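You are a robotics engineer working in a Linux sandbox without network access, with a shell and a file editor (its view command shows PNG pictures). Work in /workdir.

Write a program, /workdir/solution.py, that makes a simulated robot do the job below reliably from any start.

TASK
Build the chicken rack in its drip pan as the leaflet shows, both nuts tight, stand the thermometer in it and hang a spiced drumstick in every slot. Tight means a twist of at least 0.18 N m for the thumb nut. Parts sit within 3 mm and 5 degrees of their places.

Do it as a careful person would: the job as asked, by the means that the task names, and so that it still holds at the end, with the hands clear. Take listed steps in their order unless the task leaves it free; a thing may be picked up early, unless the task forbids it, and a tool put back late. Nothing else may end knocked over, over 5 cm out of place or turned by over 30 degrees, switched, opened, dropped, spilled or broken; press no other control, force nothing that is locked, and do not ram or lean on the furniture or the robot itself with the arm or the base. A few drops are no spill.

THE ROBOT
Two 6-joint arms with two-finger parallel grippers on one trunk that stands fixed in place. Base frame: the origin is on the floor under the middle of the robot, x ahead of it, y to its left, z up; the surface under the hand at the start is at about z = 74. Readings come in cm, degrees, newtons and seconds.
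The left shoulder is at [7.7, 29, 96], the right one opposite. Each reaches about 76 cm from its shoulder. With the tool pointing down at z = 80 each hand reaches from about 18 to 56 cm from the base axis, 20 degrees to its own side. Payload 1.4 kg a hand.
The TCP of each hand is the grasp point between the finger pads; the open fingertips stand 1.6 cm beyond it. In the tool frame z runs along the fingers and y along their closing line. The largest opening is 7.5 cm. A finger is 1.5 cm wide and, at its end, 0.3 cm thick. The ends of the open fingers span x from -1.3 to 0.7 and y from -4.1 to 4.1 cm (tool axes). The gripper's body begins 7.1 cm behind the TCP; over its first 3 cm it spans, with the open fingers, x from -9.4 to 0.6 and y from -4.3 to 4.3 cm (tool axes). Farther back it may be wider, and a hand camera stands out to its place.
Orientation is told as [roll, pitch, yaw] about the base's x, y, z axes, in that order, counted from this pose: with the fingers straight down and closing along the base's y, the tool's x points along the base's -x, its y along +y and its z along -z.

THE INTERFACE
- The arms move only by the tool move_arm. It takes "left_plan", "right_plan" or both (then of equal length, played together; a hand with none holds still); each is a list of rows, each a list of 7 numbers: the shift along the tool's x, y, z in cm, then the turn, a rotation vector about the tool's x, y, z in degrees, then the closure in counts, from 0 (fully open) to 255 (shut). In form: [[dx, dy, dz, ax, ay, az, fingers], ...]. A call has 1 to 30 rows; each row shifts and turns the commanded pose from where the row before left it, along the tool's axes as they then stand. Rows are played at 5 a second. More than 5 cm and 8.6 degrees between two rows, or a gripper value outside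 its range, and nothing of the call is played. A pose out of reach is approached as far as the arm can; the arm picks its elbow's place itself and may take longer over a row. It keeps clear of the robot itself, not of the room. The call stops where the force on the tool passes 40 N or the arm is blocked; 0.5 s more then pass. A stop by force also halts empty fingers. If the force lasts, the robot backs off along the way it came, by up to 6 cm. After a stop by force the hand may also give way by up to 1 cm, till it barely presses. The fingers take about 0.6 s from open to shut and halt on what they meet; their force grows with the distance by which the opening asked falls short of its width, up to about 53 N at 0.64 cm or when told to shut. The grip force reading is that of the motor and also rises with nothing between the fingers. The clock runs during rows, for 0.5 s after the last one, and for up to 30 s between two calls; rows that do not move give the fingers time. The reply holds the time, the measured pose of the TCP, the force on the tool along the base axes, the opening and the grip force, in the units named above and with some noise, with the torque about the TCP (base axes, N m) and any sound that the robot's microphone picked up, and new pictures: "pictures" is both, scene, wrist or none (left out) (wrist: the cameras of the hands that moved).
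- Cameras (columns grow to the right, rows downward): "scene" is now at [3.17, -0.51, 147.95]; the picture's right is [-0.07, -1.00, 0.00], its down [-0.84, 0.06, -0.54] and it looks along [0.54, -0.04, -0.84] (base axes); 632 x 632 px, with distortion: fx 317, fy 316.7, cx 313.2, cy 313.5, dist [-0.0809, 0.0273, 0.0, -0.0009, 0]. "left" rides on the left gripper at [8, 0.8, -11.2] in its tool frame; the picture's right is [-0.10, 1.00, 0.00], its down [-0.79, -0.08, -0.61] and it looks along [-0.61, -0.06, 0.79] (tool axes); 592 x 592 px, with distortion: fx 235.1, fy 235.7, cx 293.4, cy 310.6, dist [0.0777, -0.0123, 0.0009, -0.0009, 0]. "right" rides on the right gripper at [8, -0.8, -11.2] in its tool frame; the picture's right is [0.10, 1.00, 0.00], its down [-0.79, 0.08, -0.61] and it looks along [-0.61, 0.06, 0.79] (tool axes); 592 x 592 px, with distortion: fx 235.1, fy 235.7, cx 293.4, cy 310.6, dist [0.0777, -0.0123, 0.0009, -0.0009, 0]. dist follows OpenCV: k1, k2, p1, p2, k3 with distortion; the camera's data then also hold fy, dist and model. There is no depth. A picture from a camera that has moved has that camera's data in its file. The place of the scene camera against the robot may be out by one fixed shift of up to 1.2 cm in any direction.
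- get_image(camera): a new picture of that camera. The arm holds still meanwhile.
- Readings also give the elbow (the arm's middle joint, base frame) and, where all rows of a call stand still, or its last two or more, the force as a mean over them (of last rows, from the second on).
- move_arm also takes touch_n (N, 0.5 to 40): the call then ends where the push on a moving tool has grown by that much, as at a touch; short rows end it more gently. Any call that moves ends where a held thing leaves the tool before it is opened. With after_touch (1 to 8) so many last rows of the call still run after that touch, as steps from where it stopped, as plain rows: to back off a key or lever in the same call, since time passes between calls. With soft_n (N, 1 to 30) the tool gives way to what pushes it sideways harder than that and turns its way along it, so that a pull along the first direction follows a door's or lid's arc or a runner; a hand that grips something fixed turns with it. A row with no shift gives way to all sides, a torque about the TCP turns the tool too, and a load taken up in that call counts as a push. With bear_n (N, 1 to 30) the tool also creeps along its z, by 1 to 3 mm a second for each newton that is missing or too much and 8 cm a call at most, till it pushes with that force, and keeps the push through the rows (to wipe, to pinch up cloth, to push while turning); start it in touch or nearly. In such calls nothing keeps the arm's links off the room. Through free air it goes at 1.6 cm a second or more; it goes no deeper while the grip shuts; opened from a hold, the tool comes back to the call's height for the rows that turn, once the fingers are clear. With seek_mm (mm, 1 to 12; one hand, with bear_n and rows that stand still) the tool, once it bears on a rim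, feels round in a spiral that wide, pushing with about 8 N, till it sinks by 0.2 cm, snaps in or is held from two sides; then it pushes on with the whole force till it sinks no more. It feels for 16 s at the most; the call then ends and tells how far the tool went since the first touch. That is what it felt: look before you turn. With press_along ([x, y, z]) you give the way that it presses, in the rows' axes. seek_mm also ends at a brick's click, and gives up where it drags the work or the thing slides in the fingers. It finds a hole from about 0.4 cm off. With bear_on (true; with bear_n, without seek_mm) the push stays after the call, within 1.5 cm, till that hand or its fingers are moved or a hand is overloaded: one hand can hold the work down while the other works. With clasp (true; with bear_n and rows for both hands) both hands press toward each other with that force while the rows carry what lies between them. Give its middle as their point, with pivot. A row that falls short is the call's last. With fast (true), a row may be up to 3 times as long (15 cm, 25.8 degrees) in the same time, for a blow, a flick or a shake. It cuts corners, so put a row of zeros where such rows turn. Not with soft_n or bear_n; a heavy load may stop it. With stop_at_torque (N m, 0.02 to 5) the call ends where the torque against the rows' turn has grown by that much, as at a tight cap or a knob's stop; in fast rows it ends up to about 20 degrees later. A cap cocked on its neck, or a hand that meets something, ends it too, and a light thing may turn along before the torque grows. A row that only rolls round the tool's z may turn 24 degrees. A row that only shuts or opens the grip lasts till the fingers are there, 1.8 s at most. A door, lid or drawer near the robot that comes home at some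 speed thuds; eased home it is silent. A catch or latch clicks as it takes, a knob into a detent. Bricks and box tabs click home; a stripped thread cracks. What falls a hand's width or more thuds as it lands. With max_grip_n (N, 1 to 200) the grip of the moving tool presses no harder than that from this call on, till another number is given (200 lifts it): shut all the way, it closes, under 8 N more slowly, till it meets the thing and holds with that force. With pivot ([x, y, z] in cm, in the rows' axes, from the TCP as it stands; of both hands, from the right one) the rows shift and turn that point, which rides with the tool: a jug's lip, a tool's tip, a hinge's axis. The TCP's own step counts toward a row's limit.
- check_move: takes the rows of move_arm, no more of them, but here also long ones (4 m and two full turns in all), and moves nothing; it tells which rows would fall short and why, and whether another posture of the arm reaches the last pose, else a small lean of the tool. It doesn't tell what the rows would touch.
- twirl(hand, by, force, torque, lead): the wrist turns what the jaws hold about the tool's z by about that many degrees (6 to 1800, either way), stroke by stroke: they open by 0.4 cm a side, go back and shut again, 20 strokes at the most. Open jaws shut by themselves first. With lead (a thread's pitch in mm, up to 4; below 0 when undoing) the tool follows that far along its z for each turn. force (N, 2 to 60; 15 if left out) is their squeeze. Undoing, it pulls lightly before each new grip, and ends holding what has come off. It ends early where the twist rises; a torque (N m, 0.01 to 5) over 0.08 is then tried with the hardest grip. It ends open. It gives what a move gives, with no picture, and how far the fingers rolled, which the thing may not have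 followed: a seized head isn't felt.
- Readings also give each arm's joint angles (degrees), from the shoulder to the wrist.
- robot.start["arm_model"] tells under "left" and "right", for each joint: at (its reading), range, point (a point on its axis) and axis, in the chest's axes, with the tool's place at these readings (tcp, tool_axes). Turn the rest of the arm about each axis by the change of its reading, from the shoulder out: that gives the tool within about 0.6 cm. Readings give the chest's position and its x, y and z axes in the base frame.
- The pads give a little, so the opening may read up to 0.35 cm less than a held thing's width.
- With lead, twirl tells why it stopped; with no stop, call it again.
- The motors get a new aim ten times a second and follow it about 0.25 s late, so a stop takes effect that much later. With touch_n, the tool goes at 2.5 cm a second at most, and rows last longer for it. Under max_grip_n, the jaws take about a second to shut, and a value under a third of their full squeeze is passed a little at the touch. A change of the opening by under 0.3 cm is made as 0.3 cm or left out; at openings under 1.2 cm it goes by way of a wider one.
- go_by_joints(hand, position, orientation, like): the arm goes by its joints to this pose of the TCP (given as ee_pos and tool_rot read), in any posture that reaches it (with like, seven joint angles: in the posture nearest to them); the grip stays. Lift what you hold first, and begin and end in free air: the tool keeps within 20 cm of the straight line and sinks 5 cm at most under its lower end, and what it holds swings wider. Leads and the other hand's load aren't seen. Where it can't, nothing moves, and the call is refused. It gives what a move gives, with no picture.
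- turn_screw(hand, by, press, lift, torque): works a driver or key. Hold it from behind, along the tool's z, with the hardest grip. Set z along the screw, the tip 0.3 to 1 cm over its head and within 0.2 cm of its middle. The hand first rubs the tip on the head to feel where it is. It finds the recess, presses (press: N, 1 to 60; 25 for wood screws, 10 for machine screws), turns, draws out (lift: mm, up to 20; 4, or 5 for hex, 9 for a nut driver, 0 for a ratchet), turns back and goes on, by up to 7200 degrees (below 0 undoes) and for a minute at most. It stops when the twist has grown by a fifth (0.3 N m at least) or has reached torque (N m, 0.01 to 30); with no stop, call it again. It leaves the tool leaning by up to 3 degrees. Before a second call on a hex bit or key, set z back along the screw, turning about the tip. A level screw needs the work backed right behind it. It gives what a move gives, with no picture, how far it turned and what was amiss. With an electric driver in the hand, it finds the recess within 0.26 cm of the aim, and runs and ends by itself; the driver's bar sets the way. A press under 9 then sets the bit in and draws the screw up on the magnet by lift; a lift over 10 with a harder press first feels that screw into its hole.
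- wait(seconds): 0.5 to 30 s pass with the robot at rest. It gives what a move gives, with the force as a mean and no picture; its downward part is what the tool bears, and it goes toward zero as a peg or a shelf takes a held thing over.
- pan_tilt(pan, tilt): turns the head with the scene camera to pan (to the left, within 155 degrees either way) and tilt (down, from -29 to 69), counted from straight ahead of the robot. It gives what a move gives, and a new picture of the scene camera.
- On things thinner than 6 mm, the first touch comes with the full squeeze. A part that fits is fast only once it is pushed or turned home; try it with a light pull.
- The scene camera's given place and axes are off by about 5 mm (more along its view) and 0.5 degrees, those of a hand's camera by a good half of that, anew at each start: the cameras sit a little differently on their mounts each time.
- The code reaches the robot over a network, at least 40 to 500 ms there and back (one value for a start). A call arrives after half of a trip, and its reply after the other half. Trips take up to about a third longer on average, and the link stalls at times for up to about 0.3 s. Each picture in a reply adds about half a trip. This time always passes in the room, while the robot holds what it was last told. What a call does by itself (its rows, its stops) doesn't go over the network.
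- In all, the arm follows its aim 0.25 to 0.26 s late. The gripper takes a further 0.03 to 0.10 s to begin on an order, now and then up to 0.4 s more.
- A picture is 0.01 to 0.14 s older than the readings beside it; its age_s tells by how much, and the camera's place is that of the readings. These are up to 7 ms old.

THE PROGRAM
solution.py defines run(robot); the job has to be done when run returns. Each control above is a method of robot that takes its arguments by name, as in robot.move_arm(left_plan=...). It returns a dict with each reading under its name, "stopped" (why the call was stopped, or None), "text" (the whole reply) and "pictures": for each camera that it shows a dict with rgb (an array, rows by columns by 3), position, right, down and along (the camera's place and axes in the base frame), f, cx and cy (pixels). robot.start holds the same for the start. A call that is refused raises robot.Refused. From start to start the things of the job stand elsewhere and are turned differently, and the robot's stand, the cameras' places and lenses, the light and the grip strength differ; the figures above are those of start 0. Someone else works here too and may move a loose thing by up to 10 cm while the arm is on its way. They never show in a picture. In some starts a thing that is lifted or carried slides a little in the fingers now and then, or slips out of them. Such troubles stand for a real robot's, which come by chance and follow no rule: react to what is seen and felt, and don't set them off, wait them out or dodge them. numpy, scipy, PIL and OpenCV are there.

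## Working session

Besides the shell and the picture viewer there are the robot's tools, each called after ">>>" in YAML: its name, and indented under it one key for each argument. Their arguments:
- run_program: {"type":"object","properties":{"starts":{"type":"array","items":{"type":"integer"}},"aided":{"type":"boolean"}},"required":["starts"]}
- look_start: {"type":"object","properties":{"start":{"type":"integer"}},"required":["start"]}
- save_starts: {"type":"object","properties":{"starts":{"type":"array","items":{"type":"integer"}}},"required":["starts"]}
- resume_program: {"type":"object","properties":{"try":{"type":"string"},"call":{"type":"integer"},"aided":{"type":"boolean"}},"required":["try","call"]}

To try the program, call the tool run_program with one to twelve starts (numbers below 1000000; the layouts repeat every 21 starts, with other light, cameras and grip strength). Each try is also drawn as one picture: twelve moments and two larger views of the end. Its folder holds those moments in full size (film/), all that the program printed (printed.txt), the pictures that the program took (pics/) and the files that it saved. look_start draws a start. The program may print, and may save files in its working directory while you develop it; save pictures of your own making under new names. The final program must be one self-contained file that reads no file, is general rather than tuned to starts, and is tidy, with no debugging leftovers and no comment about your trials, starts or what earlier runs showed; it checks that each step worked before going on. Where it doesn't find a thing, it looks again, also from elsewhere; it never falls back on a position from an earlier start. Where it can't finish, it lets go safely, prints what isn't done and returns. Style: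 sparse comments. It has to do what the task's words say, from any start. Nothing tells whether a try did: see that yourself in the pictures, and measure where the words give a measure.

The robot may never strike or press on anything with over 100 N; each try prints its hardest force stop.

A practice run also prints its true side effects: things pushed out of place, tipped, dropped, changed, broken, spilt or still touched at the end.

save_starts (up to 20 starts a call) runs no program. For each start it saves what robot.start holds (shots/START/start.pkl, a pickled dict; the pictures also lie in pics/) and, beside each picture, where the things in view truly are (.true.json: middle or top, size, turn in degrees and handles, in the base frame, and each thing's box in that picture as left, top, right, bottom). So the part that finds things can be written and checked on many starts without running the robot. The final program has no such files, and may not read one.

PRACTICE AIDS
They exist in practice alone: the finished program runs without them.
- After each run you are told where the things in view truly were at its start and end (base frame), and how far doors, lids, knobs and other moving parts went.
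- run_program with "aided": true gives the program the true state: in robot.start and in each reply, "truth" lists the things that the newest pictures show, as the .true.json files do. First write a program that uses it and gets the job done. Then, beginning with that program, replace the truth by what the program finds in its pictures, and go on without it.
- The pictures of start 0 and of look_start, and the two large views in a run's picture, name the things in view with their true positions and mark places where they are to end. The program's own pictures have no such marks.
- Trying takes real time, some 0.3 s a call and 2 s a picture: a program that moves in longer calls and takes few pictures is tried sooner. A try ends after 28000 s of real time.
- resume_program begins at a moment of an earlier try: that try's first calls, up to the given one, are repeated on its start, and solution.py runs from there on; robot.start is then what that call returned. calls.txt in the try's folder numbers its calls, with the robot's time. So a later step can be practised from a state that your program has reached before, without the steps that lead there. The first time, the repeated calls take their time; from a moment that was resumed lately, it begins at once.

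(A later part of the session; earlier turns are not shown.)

```bash
cd /workdir; cat src/h_motion.py
```

```text
# ---------------------------------------------------------------- moving

# By how many degrees a joint trails its aim: friction, its growth with the load, sag, and ripples of both.
DRAG = np.array([[0.4, 0.5, 0.45, 0.5, 0.62, 0.53], [0, 0.14, 0.13, 0.06, 0.19, 0], [0, -0.03, -0.03, -0.01, -0.09, 0],
                 [0] * 6, [0] * 6])
DRAG_SD = np.outer([0.1, 0.03, 0.02, 0.12, 0.14], [0.8, 1, 1.3, 1.2, 1, 1])
RUN_UP = 0.7
STIFFNESS = np.radians([80, 80, 80, 10, 10, 10])
LEVER = np.radians([45, 45, 35, 24, 18, 10])
MARGIN = 3.0


class Trouble(Exception):
    """A step did not work and has to be tried afresh."""


class Tight(Trouble):
    """A turn has ended on the torque that was asked for."""


def eased(n):
    return 0.5 - 0.5 * np.cos(np.linspace(0, math.pi, n + 1)[1:])


class Arm:
    """Moves one arm between true poses, allowing for its errors and for the friction of its soft joints."""

    def __init__(self, robot, world, hand):
        self.robot, self.world, self.hand = robot, world, hand
        self.other = HANDS[hand == 'left']
        self.aim = world.told[hand]
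        self.closure = 0
        self.drag, self.drag_doubt = np.r_[DRAG.ravel(), 0], np.diag(np.r_[DRAG_SD.ravel(), 0] ** 2)
        self.reply = robot.start

    @property
    def q(self):
        return self.world.joints(self.hand)

    @property
    def tool(self):
        return self.world.pose(self.hand)

    @property
    def load(self):
        return self.world.held(self.hand)

    @property
    def width(self):
        return self.world.width[self.hand]

    @property
    def force(self):
        return np.array(self.reply[self.hand + '_force'])

    def solve(self, T):
        return inverse(self.hand, inv(self.world.base(self.hand)) @ T)

    def balls(self, hand, postures, own):
        T, points, axes = chain(hand, np.asarray(postures))
        centres = np.concatenate([arm_balls(hand, points, axes),
                                  own[:, :3] @ T[:, :3, :3].transpose(0, 2, 1) + T[:, None, :3, 3]], 1)
        return apply(self.world.base(hand), centres.reshape(-1, 3)), np.tile(np.r_[ARM_RADII, own[:, 3]], len(T))

    def clearance(self, postures, width=None, skip=(), load=None, apart=1.5, enough=MARGIN + 1):
        """The least room about the arm and its load at each posture."""
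        own = gripper_shape(round(self.width if width is None else width, 1)).balls
        if load:
            own = np.r_[own, np.c_[apply(load.local, load.shape.balls[:, :3]), load.shape.balls[:, 3]]]
        P, r = self.balls(self.hand, postures, own)
        room = STAND.distance(P, r + enough)
        room.reshape(len(postures), -1)[:, :3] = ARM_RADII[:3] + enough
        for t in self.world.things:
            if t.known and t not in skip and t.parent != self.hand:
                room = t.shape.distance(apply(inv(self.world.pose(t)), P), room)
        if apart:
            Q, s = self.balls(self.other, [self.world.joints(self.other)], gripper_shape(OPEN).balls[::2])
            room = np.minimum(room, (cdist(P, Q) - s - apart).min(1))
        return (room - r).reshape(len(postures), -1).min(1)

    def route(self, goal):
        """Postures that lead to the goal by straight moves of the joints, clear of everything."""
        ends, rng = np.array([self.q, goal]), self.world.rng
        room = self.clearance(ends, load=self.load)

        def free(a, b):
            Q = np.linspace(a, b, 2 + int(norm((b - a) * LEVER) / 1.5))
            away = np.linalg.norm((Q[:, None] - ends) * LEVER, axis=2)
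            need = (np.minimum(0.7 * room, room - 0.1) + 0.12 * away).min(1)
            return (self.clearance(Q, load=self.load) >= np.minimum(need, MARGIN)).all()

        def nearest(tree, q):
            return min(tree, key=lambda branch: norm((branch[-1] - q) * LEVER))

        if free(*ends):
            return [goal]
        trees = [[[ends[0]]], [[goal]]]
        for i in range(900):
            mine, other = trees[i % 2], trees[1 - i % 2]
            aim = ends[0] + rng.random() * (goal - ends[0]) + rng.normal([0, -15, -5, 0, 0, 0], min(8 + i / 4, 35))
            branch = nearest(mine, aim)
            step = np.clip(aim, *LIMITS.T) - branch[-1]
            q = branch[-1] + step * min(1, rng.choice([5, 12, 30]) / (norm(step * LEVER) + 1e-6))
            if free(branch[-1], q):
                mine.append(branch + [q])
                rest = nearest(other, q)
                if free(q, rest[-1]):
                    path, short = (mine[-1] + rest[::-1])[::-1 if i % 2 else 1], []
                    while len(path) > 1:
                        path = path[next(k for k in range(len(path) - 1, 0, -1) if k == 1 or free(path[0], path[k])):]
                        short.append(path[0])
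                    return short
        raise Trouble('no free way for the %s arm' % self.hand)

    def call(self, control, **arguments):
        try:
            self.reply = getattr(self.robot, control)(**arguments)
        except self.robot.Refused as refusal:
            raise Trouble(str(refusal)) from None
        self.world.read(self.reply)
        cut_short = self.reply['stopped'] or ('out of reach' in self.reply['text'] and 'out of reach')
        if cut_short or control not in ('move_arm', 'wait'):
            self.aim = self.world.told[self.hand]
        return cut_short

    def play(self, aims, rest=0, **options):
        rows = []
        for T in aims:
            step = twist_of(inv(self.aim) @ T)
            n = max(1, math.ceil(max(norm(step[:3]) / 4.9, norm(step[3:]) / 8.5) / (3 if options.get('fast') else 1)))
            rows += [np.r_[turn(-step[3:] * k / n) @ step[:3], step[3:]] / n for k in range(n)]
            self.aim = T
        rows = [[*map(float, row), self.closure] for row in rows + [np.zeros(6)] * rest]
        for k in range(0, len(rows), 30):
            stopped = self.call('move_arm', **{self.hand + '_plan': rows[k:k + 30]}, **options)
            if stopped:
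                raise (Tight if 'stop_at_torque' in options and 'torque' in stopped else Trouble)(stopped)

    def lead(self, q, side):
        """How the lead of the aim over each joint, as it slides to that side, depends on the drag."""
        burden = self.world.burden(self.hand, q) / STIFFNESS
        own = weight_torque(self.hand, q) / STIFFNESS
        terms = side, side * abs(own + self.drag[-1] * burden), own, side, np.ones(6)
        return np.c_[np.hstack([np.diag(term) for term in terms]), -burden]

    def expect(self, mass):
        self.drag_doubt[-1] = self.drag_doubt[:, -1] = 0
        self.drag[-1], self.drag_doubt[-1, -1] = mass, (0.4 * mass) ** 2

    def learn(self, moved, run):
        """Updates the drag after a free move; run is how far each joint went since it last turned round."""
        keep = np.r_[np.ones(18), np.tile(np.exp(-abs(moved) / 8 - abs(moved).max() / 30 - 0.1 * (run != 0)), 2), 1]
        self.drag *= keep
        P = self.drag_doubt * np.outer(keep, keep) + np.diag((1 - keep ** 2) * np.r_[DRAG_SD.ravel(), 0] ** 2)
        slid = (abs(run) > 0.9 * RUN_UP) & (self.q[2] > 30)
        H = self.lead(self.world.q[self.hand], np.sign(run))[slid]
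        trail = (inverse(self.hand, self.aim) - inverse(self.hand, self.world.told[self.hand]))[slid]
        K = P @ H.T @ np.linalg.inv(H @ P @ H.T + 0.1 ** 2 * np.eye(len(H)))
        self.drag += K @ np.clip(trail - H @ self.drag, -0.9, 0.9)
        self.drag_doubt = P - K @ H @ P

    def follow(self, path, rest=1, push=None, point=(0, 0, 0), **options):
        """Leads the joints through true postures, one for each row; a push, even of nought, means that it may touch."""
        world, hand = self.world, self.hand
        start, before, slack = world.q[hand], self.q, world.side[hand]
        frame = world.told[hand] @ inv(forward(hand, start))
        side, run, aims = np.zeros(6), np.zeros(6), []
        for true, force in zip(path, np.zeros((len(path), 3)) + (0 if push is None else push)):
            step, before = true - before, true
            run = np.where(run * step < 0, 0, run) + step
            side, slack = np.clip(side + step / 0.08, -1, 1), np.clip(slack + step / 0.05, -1, 1)
            q = true - world.joint_error(hand, true, slack)
            aim = q + self.lead(q, side) @ self.drag + force_torque(hand, q, force, point) / STIFFNESS
            aims.append(frame @ forward(hand, np.clip(aim, LIMITS[:, 0] - 2.5, LIMITS[:, 1] + 2.5)))
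        self.play(aims, rest, **options)
        self.learn(world.q[hand] - start, run * (push is None))

    def travel(self, goal):
        start = self.q
        for q in self.route(goal):
            rows = max(abs(q - start).max() / 4.5, norm((q - start) * LEVER) / 2.8)
            stops = np.linspace(start, q, 2 + int(rows / 22))
            for a, b in zip(stops, stops[1:]):
                self.follow([a + t * (b - a) for t in eased(3 + int(rows / (len(stops) - 1)))], 0)
            start = q

    def glide(self, goal, pace=0.7, push=None, point=(0, 0, 0)):
        """A slow straight move of the tool."""
        A, B = self.tool @ pose(point), goal @ pose(point)
        way = gap(A, B)
        steps = eased(3 + int(max(norm(way[:3]), norm(way[3:]) / 6) / pace))
        path = self.solve(np.array([between(A, B, t) @ inv(pose(point)) for t in steps]))
        if spare(path).min() < -5:
            raise Trouble('that is beyond the reach of the %s arm' % self.hand)
        self.follow(path, 1, push, point)

    def rates(self, point):
        return jacobian(self.hand, self.q, apply(forward(self.hand, self.q), point))

    def settle(self, goal, point, within, along=Z, tries=5):
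        """Corrects by as few joints as will do, until a point of the tool lies on the given line through its goal."""
        scale = np.eye(6)
        scale[:2, 2] = -along[:2] / along[2]
        scale /= np.array(within)[:, None]
        first = abs(scale @ gap(self.tool, goal, point)).max()
        for k in range(tries):
            miss, J = scale @ gap(self.tool, goal, point), scale @ self.rates(point)
            if abs(miss).max() < 1 + 0.1 * k:
                break
            steps = [np.linalg.solve(J.T @ J + np.diag(reluctance), J.T @ miss)
                     for reluctance in itertools.product((0.1, 1e9), repeat=6)]
            scatter = 0.1 * np.linalg.norm(J, axis=0) * [1, 1.6, 2, 1.2, 1, 1] + 0.15
            self.nudge(min(steps, key=lambda s: norm(np.r_[miss - J @ s, scatter[abs(s) > 1e-3], 0.2 * s])))
        return first

    def nudge(self, step):
        """A joint sticks in a short step, so it takes a run-up from the side from which it came last."""
        goal = self.q + step * min(1, 4 / (abs(step).max() + 1e-9))
        short = (abs(step) > 1e-3) & (abs(step) < RUN_UP)
        start = np.where(short, goal - np.copysign(RUN_UP + 0.5 * abs(step), self.world.side[self.hand]), self.q)
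        self.follow([start] * (2 if short.any() else 0) + [start + t * (goal - start) for t in eased(3)])

    def dip(self, depth, point):
        """Lowers a point of the tool by the shoulder alone, so that no other joint slips."""
        step = -depth / self.rates(point)[2, 1] * np.eye(6)[1]
        self.follow([self.q + t * step for t in eased(4)], 1, 0 * Z)

    def stir(self, goal, point, size, force, swing=0):
        """Bears down lightly on a point of the tool and leads it round a growing spiral, turning to and fro."""
        give = 0.573 * (self.rates(point)[2] ** 2 / STIFFNESS).sum()
        t = np.linspace(0.1, 1, 27)
        u = t[:, None] * (Rz(1080 * t + self.world.rng.uniform(0, 360)) @ X)
        u = np.r_[u, [0.3 * u[-1], 0 * Z]]
        push = force * np.cross(Z, u) * np.sign(size) - min(1.3 + 0.3 / give, 6) * Z
        turns = Rz(swing * np.sin(np.linspace(0, 2 * math.pi, len(u))))
        path = [pose(apply(goal, point) + v * size, R @ goal[:3, :3]) @ inv(pose(point)) for v, R in zip(u, turns)]
        self.follow(self.solve(np.array(path)), 1, push, point)

    def press(self, force, point=PAD):
        """Holds the posture and gives that force; with none, nothing springs when the fingers open."""
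        self.follow([self.q], 0, force, point)

    def jaws(self, width, force=200):
        self.closure = int(np.clip(round(255 * (1 - width / OPEN)), 0, 255))
        self.play([], 1, max_grip_n=force)
```

```bash
cd /workdir; cat src/k_carry.py
```

```text
# ---------------------------------------------------------------- taking and putting down

LIFT = 3.5
STALK = {'drumstick': SHANK, 'thermometer': -3}
SQUEEZE = {'drumstick': 18, 'thermometer': 30, 'nut': 30, 'pan': 40}
Hop = collections.namedtuple('Hop', 'cost thing arm grip take give way')


def cheapest(hops):
    return min(hops, key=lambda hop: hop.cost, default=None)


def from_above(T):
    return [shifted(T, LIFT * Z), T]


class Carrier(Observer):
    hop = None

    def options(self, thing, way, slack, keys=None):
        grips = GRIPS[thing.kind]
        return {(arm, i): reach for arm in self.arms.values() for i, reach in reaches(
            arm, thing, way, slack, {i: g for i, g in enumerate(grips) if keys is None or (arm, i) in keys}).items()}

    def pickups(self, thing):
        """The ways to take a thing; the stalk of a far one may be met askew, as the closing fingers turn it."""
        T = self.world.pose(thing)
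        found = self.options(thing, from_above(T), 1.6) or self.options(thing, from_above(T), 0.9)
        if thing.kind in STALK and len(found) < 8:
            point = STALK[thing.kind] * Z
            keys = {(arm, i) for arm in self.arms.values() for i, grip in enumerate(GRIPS[thing.kind])
                    if norm(apply(grip.pose, PAD) - point) < 0.5}
            for skew in (15, -15, 30, -30, 45, -45):
                turned = pose(apply(T, point), Rz(skew) @ T[:3, :3]) @ pose(-point)
                for key, reach in self.options(thing, from_above(turned), 1.6 + abs(skew) / 15, keys).items():
                    reach = reach._replace(cost=reach.cost + abs(skew) / 25, spin=inv(T) @ turned @ reach.spin)
                    found[key] = min(reach, found.get(key, reach), key=lambda r: r.cost)
        return found

    @staticmethod
    def hops(thing, starts, ends, way):
        grips = GRIPS[thing.kind]
        return [Hop(take.cost + ends[arm, i].cost + grips[i].cost, thing, arm, grips[i], take, ends[arm, i], way)
                for (arm, i), take in starts.items() if (arm, i) in ends]

    def detour(self, thing, starts, ends):
        """A hop to a free place; if possible, one from which the next hop reaches the end."""
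        T = self.world.pose(thing)
        rests = KINDS[thing.kind][2]
        rests = [rests[0], max(rests, key=lambda rest: rest[2, :3] @ T[2, :3])]
        found, good = [], 0
        for place in itertools.islice(resting_places(self.world, thing, rests), 150 * bool(starts)):
            way = from_above(place)
            onward = cheapest(self.hops(thing, self.options(thing, way, 1.6, ends), ends, way))
            hop = (onward or not found) and cheapest(self.hops(thing, starts, self.options(thing, way, 1.0, starts), way))
            if hop:
                cost = max(hop.cost, onward.cost) + 0.5 * onward.cost if onward else 99
                found.append(hop._replace(cost=cost + 1 + norm(gap(T, place)[:3]) / 40))
                good += bool(onward)
            if good == 8:
                break
        return found

    def plan(self, things, way):
        """The best first hop toward the end of the way, for any one of the things."""
        ends = self.options(things[0], way, 1.0)
        if not ends:
            raise Trouble('the place of the %s is out of reach' % things[0].kind)
        starts = {t: self.pickups(t) for t in things}
        hops = [hop for t in things for hop in self.hops(t, starts[t], ends, way)]
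        for t in sorted(things, key=lambda t: -len(starts[t])):
            if not hops or cheapest(hops).cost > 9:
                hops += self.detour(t, starts[t], ends)
        if not hops:
            raise Trouble('there is no grip on the %s' % things[0].kind)
        return cheapest(hops)

    def replan(self, way):
        """The hop along that way with the grip as it is now, if there is one."""
        hop = self.hop
        give = reaches(hop.arm, hop.thing, way, 1.0, {0: hop.grip._replace(pose=inv(hop.thing.local))}).get(0)
        if give:
            self.world.respin(hop.thing, inv(give.spin))
            self.hop = hop._replace(give=give, way=way)
        return give

    def aim(self, T):
        return T @ inv(self.hop.thing.local)

    def miss(self, T, tip=(0, 0, 0)):
        return gap(T, self.world.pose(self.hop.thing), tip)

    def take(self, hop):
        world, arm, thing = self.world, hop.arm, hop.thing

        def target(back):
            return shifted(world.pose(thing) @ hop.take.spin @ hop.grip.pose, back * hop.take.away)

        self.park(self.arms[arm.other])
        arm.jaws(hop.take.opening)
        arm.travel(arm.solve(target(BACK)))
        self.confirm([arm.hand], thing)
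        arm.glide(target(2.2))
        self.confirm([arm.hand], thing)
        arm.settle(target(2.2), PAD, (0.25, 0.25, 0.4, 2, 2, 2))
        arm.glide(target(0))
        self.confirm([arm.hand], thing)
        arm.settle(target(0), PAD, (0.12, 0.12, 0.12, 1, 1, 1))
        arm.jaws(0, SQUEEZE.get(thing.kind, 200))
        if not -0.55 < arm.width - hop.grip.width < 0.3 + (thing.kind == 'drumstick'):
            thing.lost = True
            arm.jaws(hop.take.opening)
            raise Trouble('the fingers missed the %s' % thing.kind)
        skew = min(angle(hop.take.spin[:3, 2], Z), 50) / 8 * (thing.kind in STALK)
        world.hand_over(thing, arm.hand)
        world.respin(thing, hop.take.spin @ inv(hop.give.spin))
        world.loosen(thing, np.array([0.04, 0.15, 0.04, 1, 0.5, 1]) * (1 + skew), arm.tool[:3, :3], apply(arm.tool, PAD))
        middle = apply(hop.give.spin @ hop.grip.pose, PAD)
        world.assume(thing, lambda T: apply(T, middle)[1:2], [0.04])
        arm.expect(MASS[thing.kind])
        self.hop = hop

    def let_go(self, parent=None):
        hop, arm = self.hop, self.hop.arm
        arm.press(0 * Z)
        self.world.hand_over(hop.thing, parent)
        self.hop = None
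        arm.jaws(max(hop.give.opening, arm.width + 0.9))
        arm.glide(shifted(arm.tool, BACK * hop.give.away))

    def set_down(self):
        world, arm, thing, (above, place) = self.world, self.hop.arm, self.hop.thing, self.hop.way
        arm.travel(arm.solve(self.aim(above)))
        self.look([arm.hand], thing)
        arm.glide(self.aim(shifted(place, 0.4 * Z)))
        arm.dip(self.miss(place)[2] + 0.15, thing.local[:3, 3])
        self.let_go()
        world.put(thing, shifted(place, gap(place, thing.local)[:3] * [1, 1, 0]), lying(0.3, 3))
        self.confirm([arm.hand], thing)

    def discard(self):
        """Sets down what is in the hand at any free place."""
        thing = self.hop.thing
        here = self.world.pose(thing)
        for rests in (KINDS[thing.kind][2][:1], KINDS[thing.kind][2]):
            places = list(itertools.islice(resting_places(self.world, thing, rests), 150))
            if any(self.replan(from_above(T)) for T in sorted(places, key=lambda T: norm(gap(here, T)[:3]))):
                return self.set_down()
        raise Trouble('there is no place for the %s' % thing.kind)

    def candidates(self, kind, goal):
        """The loose things for a place: one that is in it already, else those on its side of the pan, else all."""
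        world = self.world
        loose = [t for t in world.all(kind) if not t.done]
        if not any(t.known for t in loose):
            self.seek(loose[0])
        loose, across = [t for t in loose if t.known], inv(world.pose(self.pan))[1]
        return ([t for t in loose if norm(gap(world.pose(t), goal)[:3]) < 3]
                or [t for t in loose if (across @ goal)[3] * np.sign(across @ world.pose(t))[3] > 2] or loose)

    def bring(self, kind, way):
        """Brings a loose thing of that kind to the start of a way, changing the grip on the table where needed."""
        for _ in range(5):
            if self.hop and not (self.hop.thing.kind == kind and self.replan(way())):
                self.discard()
            if not self.hop:
                stations = way()
                hop = self.plan(self.candidates(kind, stations[-1]), stations)
                self.take(hop)
                hop.arm.glide(shifted(hop.arm.tool, (LIFT if norm(self.miss(stations[-1])[:3]) > 3 else 1.5) * Z))
                self.confirm([hop.arm.hand], hop.thing)
                if hop.way is not stations:
                    self.set_down()
                    continue
            arm = self.hop.arm
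            if norm(self.miss(way()[-2])[:3]) > 2.5:
                arm.travel(arm.solve(self.aim(way()[0])))
            return arm
        raise Trouble('no grip on the %s leads to its place' % kind)

    def withdraw(self, arm):
        """Takes the hand out of a tight spot."""
        if arm.load:
            way = self.hop.way
            distances = [norm(self.miss(T)[:3]) for T in way]
            if min(distances) < 3:
                for T in way[:max(1, np.argmin(distances))][::-1]:
                    arm.glide(self.aim(T), push=0 * Z)
        elif arm.clearance([arm.q])[0] < 1.5:
            if arm.closure == 255:
                arm.jaws(arm.width + 1.2)
            goals = np.array([shifted(arm.tool, 3 * unit(share * Z - (1 - share) * arm.tool[:3, 2])) for share in (0, 0.5, 1)])
            Q = arm.solve(goals)
            arm.glide(goals[np.argmax(arm.clearance(Q) + np.minimum(spare(Q).min(1), 0))], push=0 * Z)

    def recover(self):
        """After trouble: frees the hands, and finds what has fallen or been moved."""
        world = self.world
        if self.hop:
            arm, thing = self.hop.arm, self.hop.thing
            arm.play([], 2)
            thin = self.hop.grip.width < 0.6
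            if arm.width < self.hop.grip.width - 0.6 and arm.width < 0.25 or thing is self.pan or thin and thing.lost:
                world.hand_over(thing, None)
                thing.lost, self.hop = True, None
        for arm in self.arms.values():
            self.withdraw(arm)
        if self.hop and self.hop.thing.lost:
            thing, thing.lost = self.hop.thing, False
            tries = [0.5, 1, 1.5, 2] * 6
            if world.follow([self.picture(self.hop.arm.hand)], [thing], tries).get(thing, 1) < SEEN + 0.1:
                self.discard()
        for thing in world.things:
            if thing.lost:
                self.seek(thing)
```

```bash
cd /workdir; cat src/j_look.py src/i_grasp.py
```

```text
# ---------------------------------------------------------------- looking

PARK = np.array([-50, -10, 100, 70, 90, 0.0])
SEEN = 0.45
LIKELY = {'table': 0.1, 'block': 0.25, 'nut': 0.5, 'thermometer': 0.5}
APART = {'board': 20, 'nut': 2.5, 'drumstick': 3}


class Observer:
    def __init__(self, robot):
        self.robot = robot
        self.world = World(robot.start)
        self.arms = {h: Arm(robot, self.world, h) for h in HANDS}
        self.pan = self.world.one('pan')
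        self.views = collections.deque(maxlen=5)

    def picture(self, camera):
        self.views.append(self.world.view(camera, self.robot.get_image(camera=camera)['pictures'][camera]))
        return self.views[-1]

    def look(self, cameras, *things):
        return self.world.follow([self.picture(camera) for camera in cameras], things)

    def confirm(self, cameras, *things):
        for _ in range(2):
            seen = self.look(cameras, *things)
            missing = [t for t in things if seen.get(t, 1) < SEEN]
            if not missing:
                return
        for t in missing:
            t.lost = True
        raise Trouble('the %s is not where it was' % missing[0].kind)

    def park(self, arm):
        if norm((arm.q - PARK) * LEVER) > 5:
            arm.travel(PARK)

    def free_arm(self, point):
        return min(self.arms.values(), key=lambda arm: norm(point - shoulder(arm.hand)) + 99 * bool(arm.load))

    def face(self, arm, points, near, far, lowest=35, unlike=None):
        """Brings a hand's camera to where it sees the points, if possible not along a given direction."""
        world, rng, n = self.world, self.world.rng, 6000
        points = np.reshape(points, (-1, 3))
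        A = Rz(rng.uniform(0, 360, n)) @ Ry(rng.uniform(90 + lowest, 175, n)) @ Rz(rng.uniform(0, 360, n))
        distance, aside = rng.uniform(near, far, n), rng.uniform(-25, 25, n)
        eyes = points.mean(0) - distance[:, None] * A[:, :, 2]
        T = np.tile(np.eye(4), (n, 1, 1))
        T[:, :3, :3] = A @ Rx(aside) @ Ry(rng.uniform(5, 25, n))
        T[:, :3, 3] = eyes - T[:, :3, :3] @ world.mount[arm.hand][:3, 3]
        Q = arm.solve(T)
        cost = 2 * distance / near + strain(Q) + np.linalg.norm((Q - arm.q) * LEVER, axis=1) / 60 + abs(aside) / 80
        if unlike is not None:
            cost += 2.5 * (A[:, :, 2] @ unit(unlike)) ** 2
        best = [i for i in np.argsort(cost) if spare(Q[i]).min() > 2][:400]
        options = []
        for i in np.array(best)[arm.clearance(Q[best], load=arm.load, apart=4.5) > 2.5][:40] if best else ():
            there = copy.copy(world)
            there.q = {**world.q, arm.hand: Q[i] - world.joint_error(arm.hand, Q[i])}
            lost = there.hidden(arm.hand, eyes[i], points + 2.2 * unit(eyes[i] - points))
            seen = apply(inv(T[i] @ world.mount[arm.hand]), points)
            options.append((cost[i] + 8 * (lost | (abs(seen[:, :2]).max(1) > 1.05 * seen[:, 2])).mean(), i))
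        if options:
            arm.travel(Q[min(options)[1]])
        elif far < 60:
            self.face(arm, points, near + 5, far + 20, min(lowest, 20), unlike)
        else:
            raise Trouble('there is no place to look from')

    def accept(self, things, found, least):
        """Gives the best poses that were found to things of one kind that are still missing."""
        world, kind = self.world, things[0].kind
        for score, T in found:
            missing = [t for t in things if not t.known]
            apart = [norm(T[:3, 3] - world.pose(t)[:3, 3]) for t in world.all(kind) if t.known]
            if missing and score > least and min(apart, default=99) > APART.get(kind, 4):
                world.put(missing[0], T @ pose(R=Rz(180 * (kind == 'pan' and T[0, 0] < 0))), lying(1.0, 4))

    def scan(self, views, kind, centre=(55, 0), radius=65):
        things = self.world.all(kind)
        self.accept(things, find(self.world, views, things[0], centre, radius, count=6 + len(things)), LIKELY.get(kind, 0.45))

    def survey(self):
        world, left, right = self.world, *self.arms.values()
        for arm in self.arms.values():
            arm.travel(np.r_[min(arm.q[0], 25), PARK[1:]])
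            self.park(arm)
        for t in world.things:
            t.known = False
        view = world.view('scene', self.robot.pan_tilt(pan=-4, tilt=60)['pictures']['scene'])
        for kind in ('leaflet', 'board', 'drumstick', 'pan'):
            self.scan([view], kind, radius=40)
        if not self.pan.known:
            raise Trouble('the pan is not in sight')
        self.scan([view], 'table', self.pan.local[:3, 3] + 14 * X, 13)
        for kind in ('rail', 'brace', 'upright'):
            self.scan([view], kind)
        world.see(view, search=False)
        for x, y in ((20, 42), (25, 30), (18, 0)):
            self.face(left, self.on_top(x, y), 28, 40, 50)
            self.look(['left'])
        self.park(left)
        self.views.append(view)
        for x, y in ((15, -5), (10, -38), (28, -42), (42, -35)):
            self.face(right, self.on_top(x, y), 28, 45, 40)
            self.look(['right'])
        for kind in ('block', 'thermometer', 'nut'):
            self.scan(self.views, kind)
        world.see(self.views[-1], search=False)

    def on_top(self, x, y):
        """A point over the table, counted from the middle of its near edge."""
        return self.world.one('table').local[:3, 3] + [x - TABLE_HALF[0], y, 2]

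    def inspect(self, thing):
        """Looks at a thing closely from two sides; tells whether it is there."""
        world, along = self.world, None
        for _ in range(2):
            middle = apply(world.pose(thing), (thing.shape.low + thing.shape.high) / 2)
            arm = self.free_arm(middle)
            self.face(arm, middle, 18 + 0.5 * thing.shape.extent, 40, 40, along)
            along = middle - world.camera(arm.hand)[0][:3, 3]
            if self.look([arm.hand], thing).get(thing, 0) < SEEN + 0.1:
                return False
        return True

    def seek(self, thing):
        """Looks for a thing about where it was last, and then all over the table."""
        world = self.world
        last = world.pose(thing)[:3, 3] * [1, 1, 0] + (TABLE + 2) * Z if thing.known else self.on_top(20, -40)
        everywhere = sorted((self.on_top(x, y) for x in (12, 36) for y in (-38, -13, 13, 38)), key=lambda p: norm(p - last))
        places = [(last, 15)] * thing.known + [(p, 21) for p in everywhere]
        thing.known = thing.lost = thing.done = False
        for centre, radius in places:
            arm, along = self.free_arm(centre), None
            if not self.arms[arm.other].load:
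                self.park(self.arms[arm.other])
            for _ in range(2):
                self.face(arm, centre, 26, 42, 45, along)
                self.look([arm.hand])
                along = centre - world.camera(arm.hand)[0][:3, 3]
            self.picture('scene')
            for guess in find(world, list(self.views)[-3:], thing, centre, radius, True)[:3]:
                self.accept([thing], [guess], 0.7 * LIKELY.get(thing.kind, 0.45))
                if thing.known and self.inspect(thing):
                    return
                thing.known = False
        raise Trouble('the %s cannot be found' % thing.kind)

# ---------------------------------------------------------------- choosing grips

BACK = 4.5
Grip = collections.namedtuple('Grip', 'pose width cost')
Reach = collections.namedtuple('Reach', 'cost spin away opening')


def fan(point, closing, width, depths, cost):
    """Grips on one point from all sides; a depth says how far beyond the TCP that point lies."""
    first = -X if closing[2] else -Z
    for a in range(0, 360, 8):
        z = turn(a * closing) @ first
        for y in (closing, -closing) if point[0] or point[1] else (closing,):
            for k, depth in enumerate(depths):
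                yield Grip(pose(np.array(point) - depth * z, np.c_[np.cross(y, z), y, z]), width, cost + 0.4 * k)


GRIPS = {kind: [grip for line in lines for grip in fan(*line)] for kind, lines in {
    'pan': [((15.75, 0, 1.5), X, 0.3, [1.1], 0)] + [((x, 7.75, 1.5), Y, 0.3, [1.1], 1) for x in (-9, 0, 9)],
    'upright': [((0, 0, 14.6), Y, 4.0, [0.5], 0.5), ((0, 0, 14.6), X, 2.2, [0.5], 0.5), ((0, 0, 11.5), Y, 2.2, [0.5], 0),
                ((0, 0, 11.5), X, 1.0, [0.5], 0), ((0, 0, 6), Y, 2.2, [0.7], 0)],
    'brace': [((x, 0, 0.1), Y, 1.2, [1.1, 1.3], x / 3) for x in (0, 3, 6, 9)],
    'rail': [((x, 0, 1.2), Y, 0.8, [0.9, 1.2], x / 2 - 1.5) for x in (3, 5.5, 8)] + [((0, 0, 1.4), Y, 2.0, [0.8, 1.1], 1)],
    'nut': [((0, 0, 1.2), Y, 2.85, [0.8, 1.1], 0)],
    'thermometer': [((0, 0, 3.55), Y, 3.6, [0.8], 0), ((1.1, 0, 3.55), Z, 1.2, [1.1], 2)]
    + [((0, 0, z), Y, 0.34, [1.0], 2 - z / 3) for z in (1.5, -1, -3)],
    'drumstick': [((0, 0, KNOB), Y, 2.25, [0.8], 0), ((0, 0, SHANK), Y, 1.25, [0.9], 2)],
}.items()}


def spins(kind, T):
    """The turns that leave a thing looking the same."""
    if kind in ROUND:
        level = heading(T[2, :2])
        return [pose(R=Rz(level + a)) for a in range(0, 360, 12)]
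    return [pose(R=Rz(a) @ Rx(b)) for a in (0, 180) for b in ((0, 90, 180, 270) if kind == 'brace' else (0,))]


def strain(q):
    """A cost for postures near the joints' ends, where nothing is left for corrections."""
    return 3 * (np.maximum(1 - spare(q) / [10, 10, 20, 10, 25, 15], 0) ** 2).sum(-1)


def reaches(arm, thing, way, slack, grips):
    """For each of the grips with which the arm can lead the thing along a way and let go, how best to do it."""
    if not grips:
        return {}
    T, carried = way[-1], np.array(way[:-1]) @ inv(way[-1])
    names, grips, turns = list(grips), list(grips.values()), np.array(spins(thing.kind, T))
    which = np.array(list(itertools.product(range(len(grips)), range(len(turns)))))
    tools = T @ turns[which[:, 1]] @ np.array([g.pose for g in grips])[which[:, 0]]
    keep = np.flatnonzero(tools[:, 2, 2] < 0.2)
    keep = np.repeat(keep[spare(arm.solve(tools[keep])).min(1) > 0], 3)
    which, tools = which[keep], tools[keep]
    back, across = -tools[:, :3, 2], tools[:, :3, 1]
    share = np.resize([0.5, 0, 1], len(keep))[:, None]
    away = unit((1 - share) * back + share * unit(Z - across[:, 2:] * across + 0.1 * back))
    stations = np.repeat(tools[:, None], 3 + len(carried), 1)
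    stations[:, :3, :3, 3] += away[:, None] * [[0], [BACK / 2], [BACK]]
    stations[:, 3:] = carried @ stations[:, 3:]
    Q = arm.solve(stations)
    widths, best = np.array([g.width for g in grips])[which[:, 0]], {}
    for width in np.unique(widths):
        rows = np.flatnonzero((widths == width) & (spare(Q).min((1, 2)) > 0))
        balls, room = gripper_shape(round(width + slack, 1)).balls, np.full(len(rows), 2.5)
        for k in range(Q.shape[1]):
            if len(rows):
                free = arm.clearance(Q[rows, k], width + slack, [thing], apart=0, enough=2.5) - 0.6 * (k == 2)
                if k < 3:
                    M = inv(T) @ stations[rows, k]
                    P = balls[:, :3] @ M[:, :3, :3].transpose(0, 2, 1) + M[:, None, :3, 3]
                    own = thing.shape.distance(P.reshape(-1, 3), np.tile(balls[:, 3] + 1, len(rows)))
                    own = (own.reshape(len(rows), -1) - balls[:, 3]).min(1)
                    free = np.minimum(free, np.maximum(own, 5 * own - 2.2))
                room = np.minimum(room, free)
                rows, room = rows[room > 0.5], room[room > 0.5]
        costs = strain(Q[rows]).max(1, initial=0) + 0.8 / room + 4 * across[rows, 2] ** 2 + 0.5 * (1 - back[rows, 2])
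        for row, cost in zip(rows, costs):
            i, k = which[row]
            if names[i] not in best or cost < best[names[i]].cost - 0.02:
                best[names[i]] = Reach(cost, turns[k], away[row], width + slack)
    return best


def sweep(arm, nut, centre, grip):
    """The widest range of headings, high to low, through which the arm can turn a nut with that grip."""
    headings = np.arange(0, 360, 4)
    Q = arm.solve(np.array([pose(centre, R) for R in Rz(headings)]) @ grip)
    free = (spare(Q) > [3, 3, 7, 3, 12, 5]).all(1)
    if free.any():
        free[free] = arm.clearance(Q[free], 4.2, [nut], apart=0, enough=1) > 0.45
    runs = [(np.roll(free, -i).argmin() - 1, i) for i in range(len(free))]
    steps, i = max(runs)
    return headings[i] + 4 * steps, headings[i]


def room_for(world, thing, T):
    """The least room between a thing in that pose and what else stands on the ground."""
    P, r = apply(T, thing.shape.balls[:, :3]), thing.shape.balls[:, 3]
    below = ('table', 'board') if (P[:, 2] - r).min() > TABLE + 0.6 else ('table',)
    others = [t for t in world.things if t.known and thing not in (t, t.parent) and t.kind not in below]
    return min((t.shape.distance(apply(inv(world.pose(t)), P), r + 5) - r).min() for t in others)


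def resting_places(world, thing, rests):
    """Free places on the table, or for food on a board, in random order."""
    rng, balls = world.rng, thing.shape.balls
    for k in range(9000):
        T = pose((rng.uniform(23, 58), rng.uniform(-55, 50), TABLE), Rz(rng.uniform(0, 360))) @ rests[k % len(rests)]
        P = apply(T, balls[:, :3])
        feet = (P[P[:, 2] - balls[:, 3] < TABLE + 0.4, None] + 1.3 * circle(6)).reshape(-1, 3)
        height = BOARD if thing.kind == 'drumstick' and k < 7000 else 0
        if on_table(world, np.r_[P, feet], 3).all() and (ground(world, feet) == TABLE + height).all():
            if room_for(world, thing, shifted(T, height * Z)) > 2.2:
                yield shifted(T, height * Z)
```

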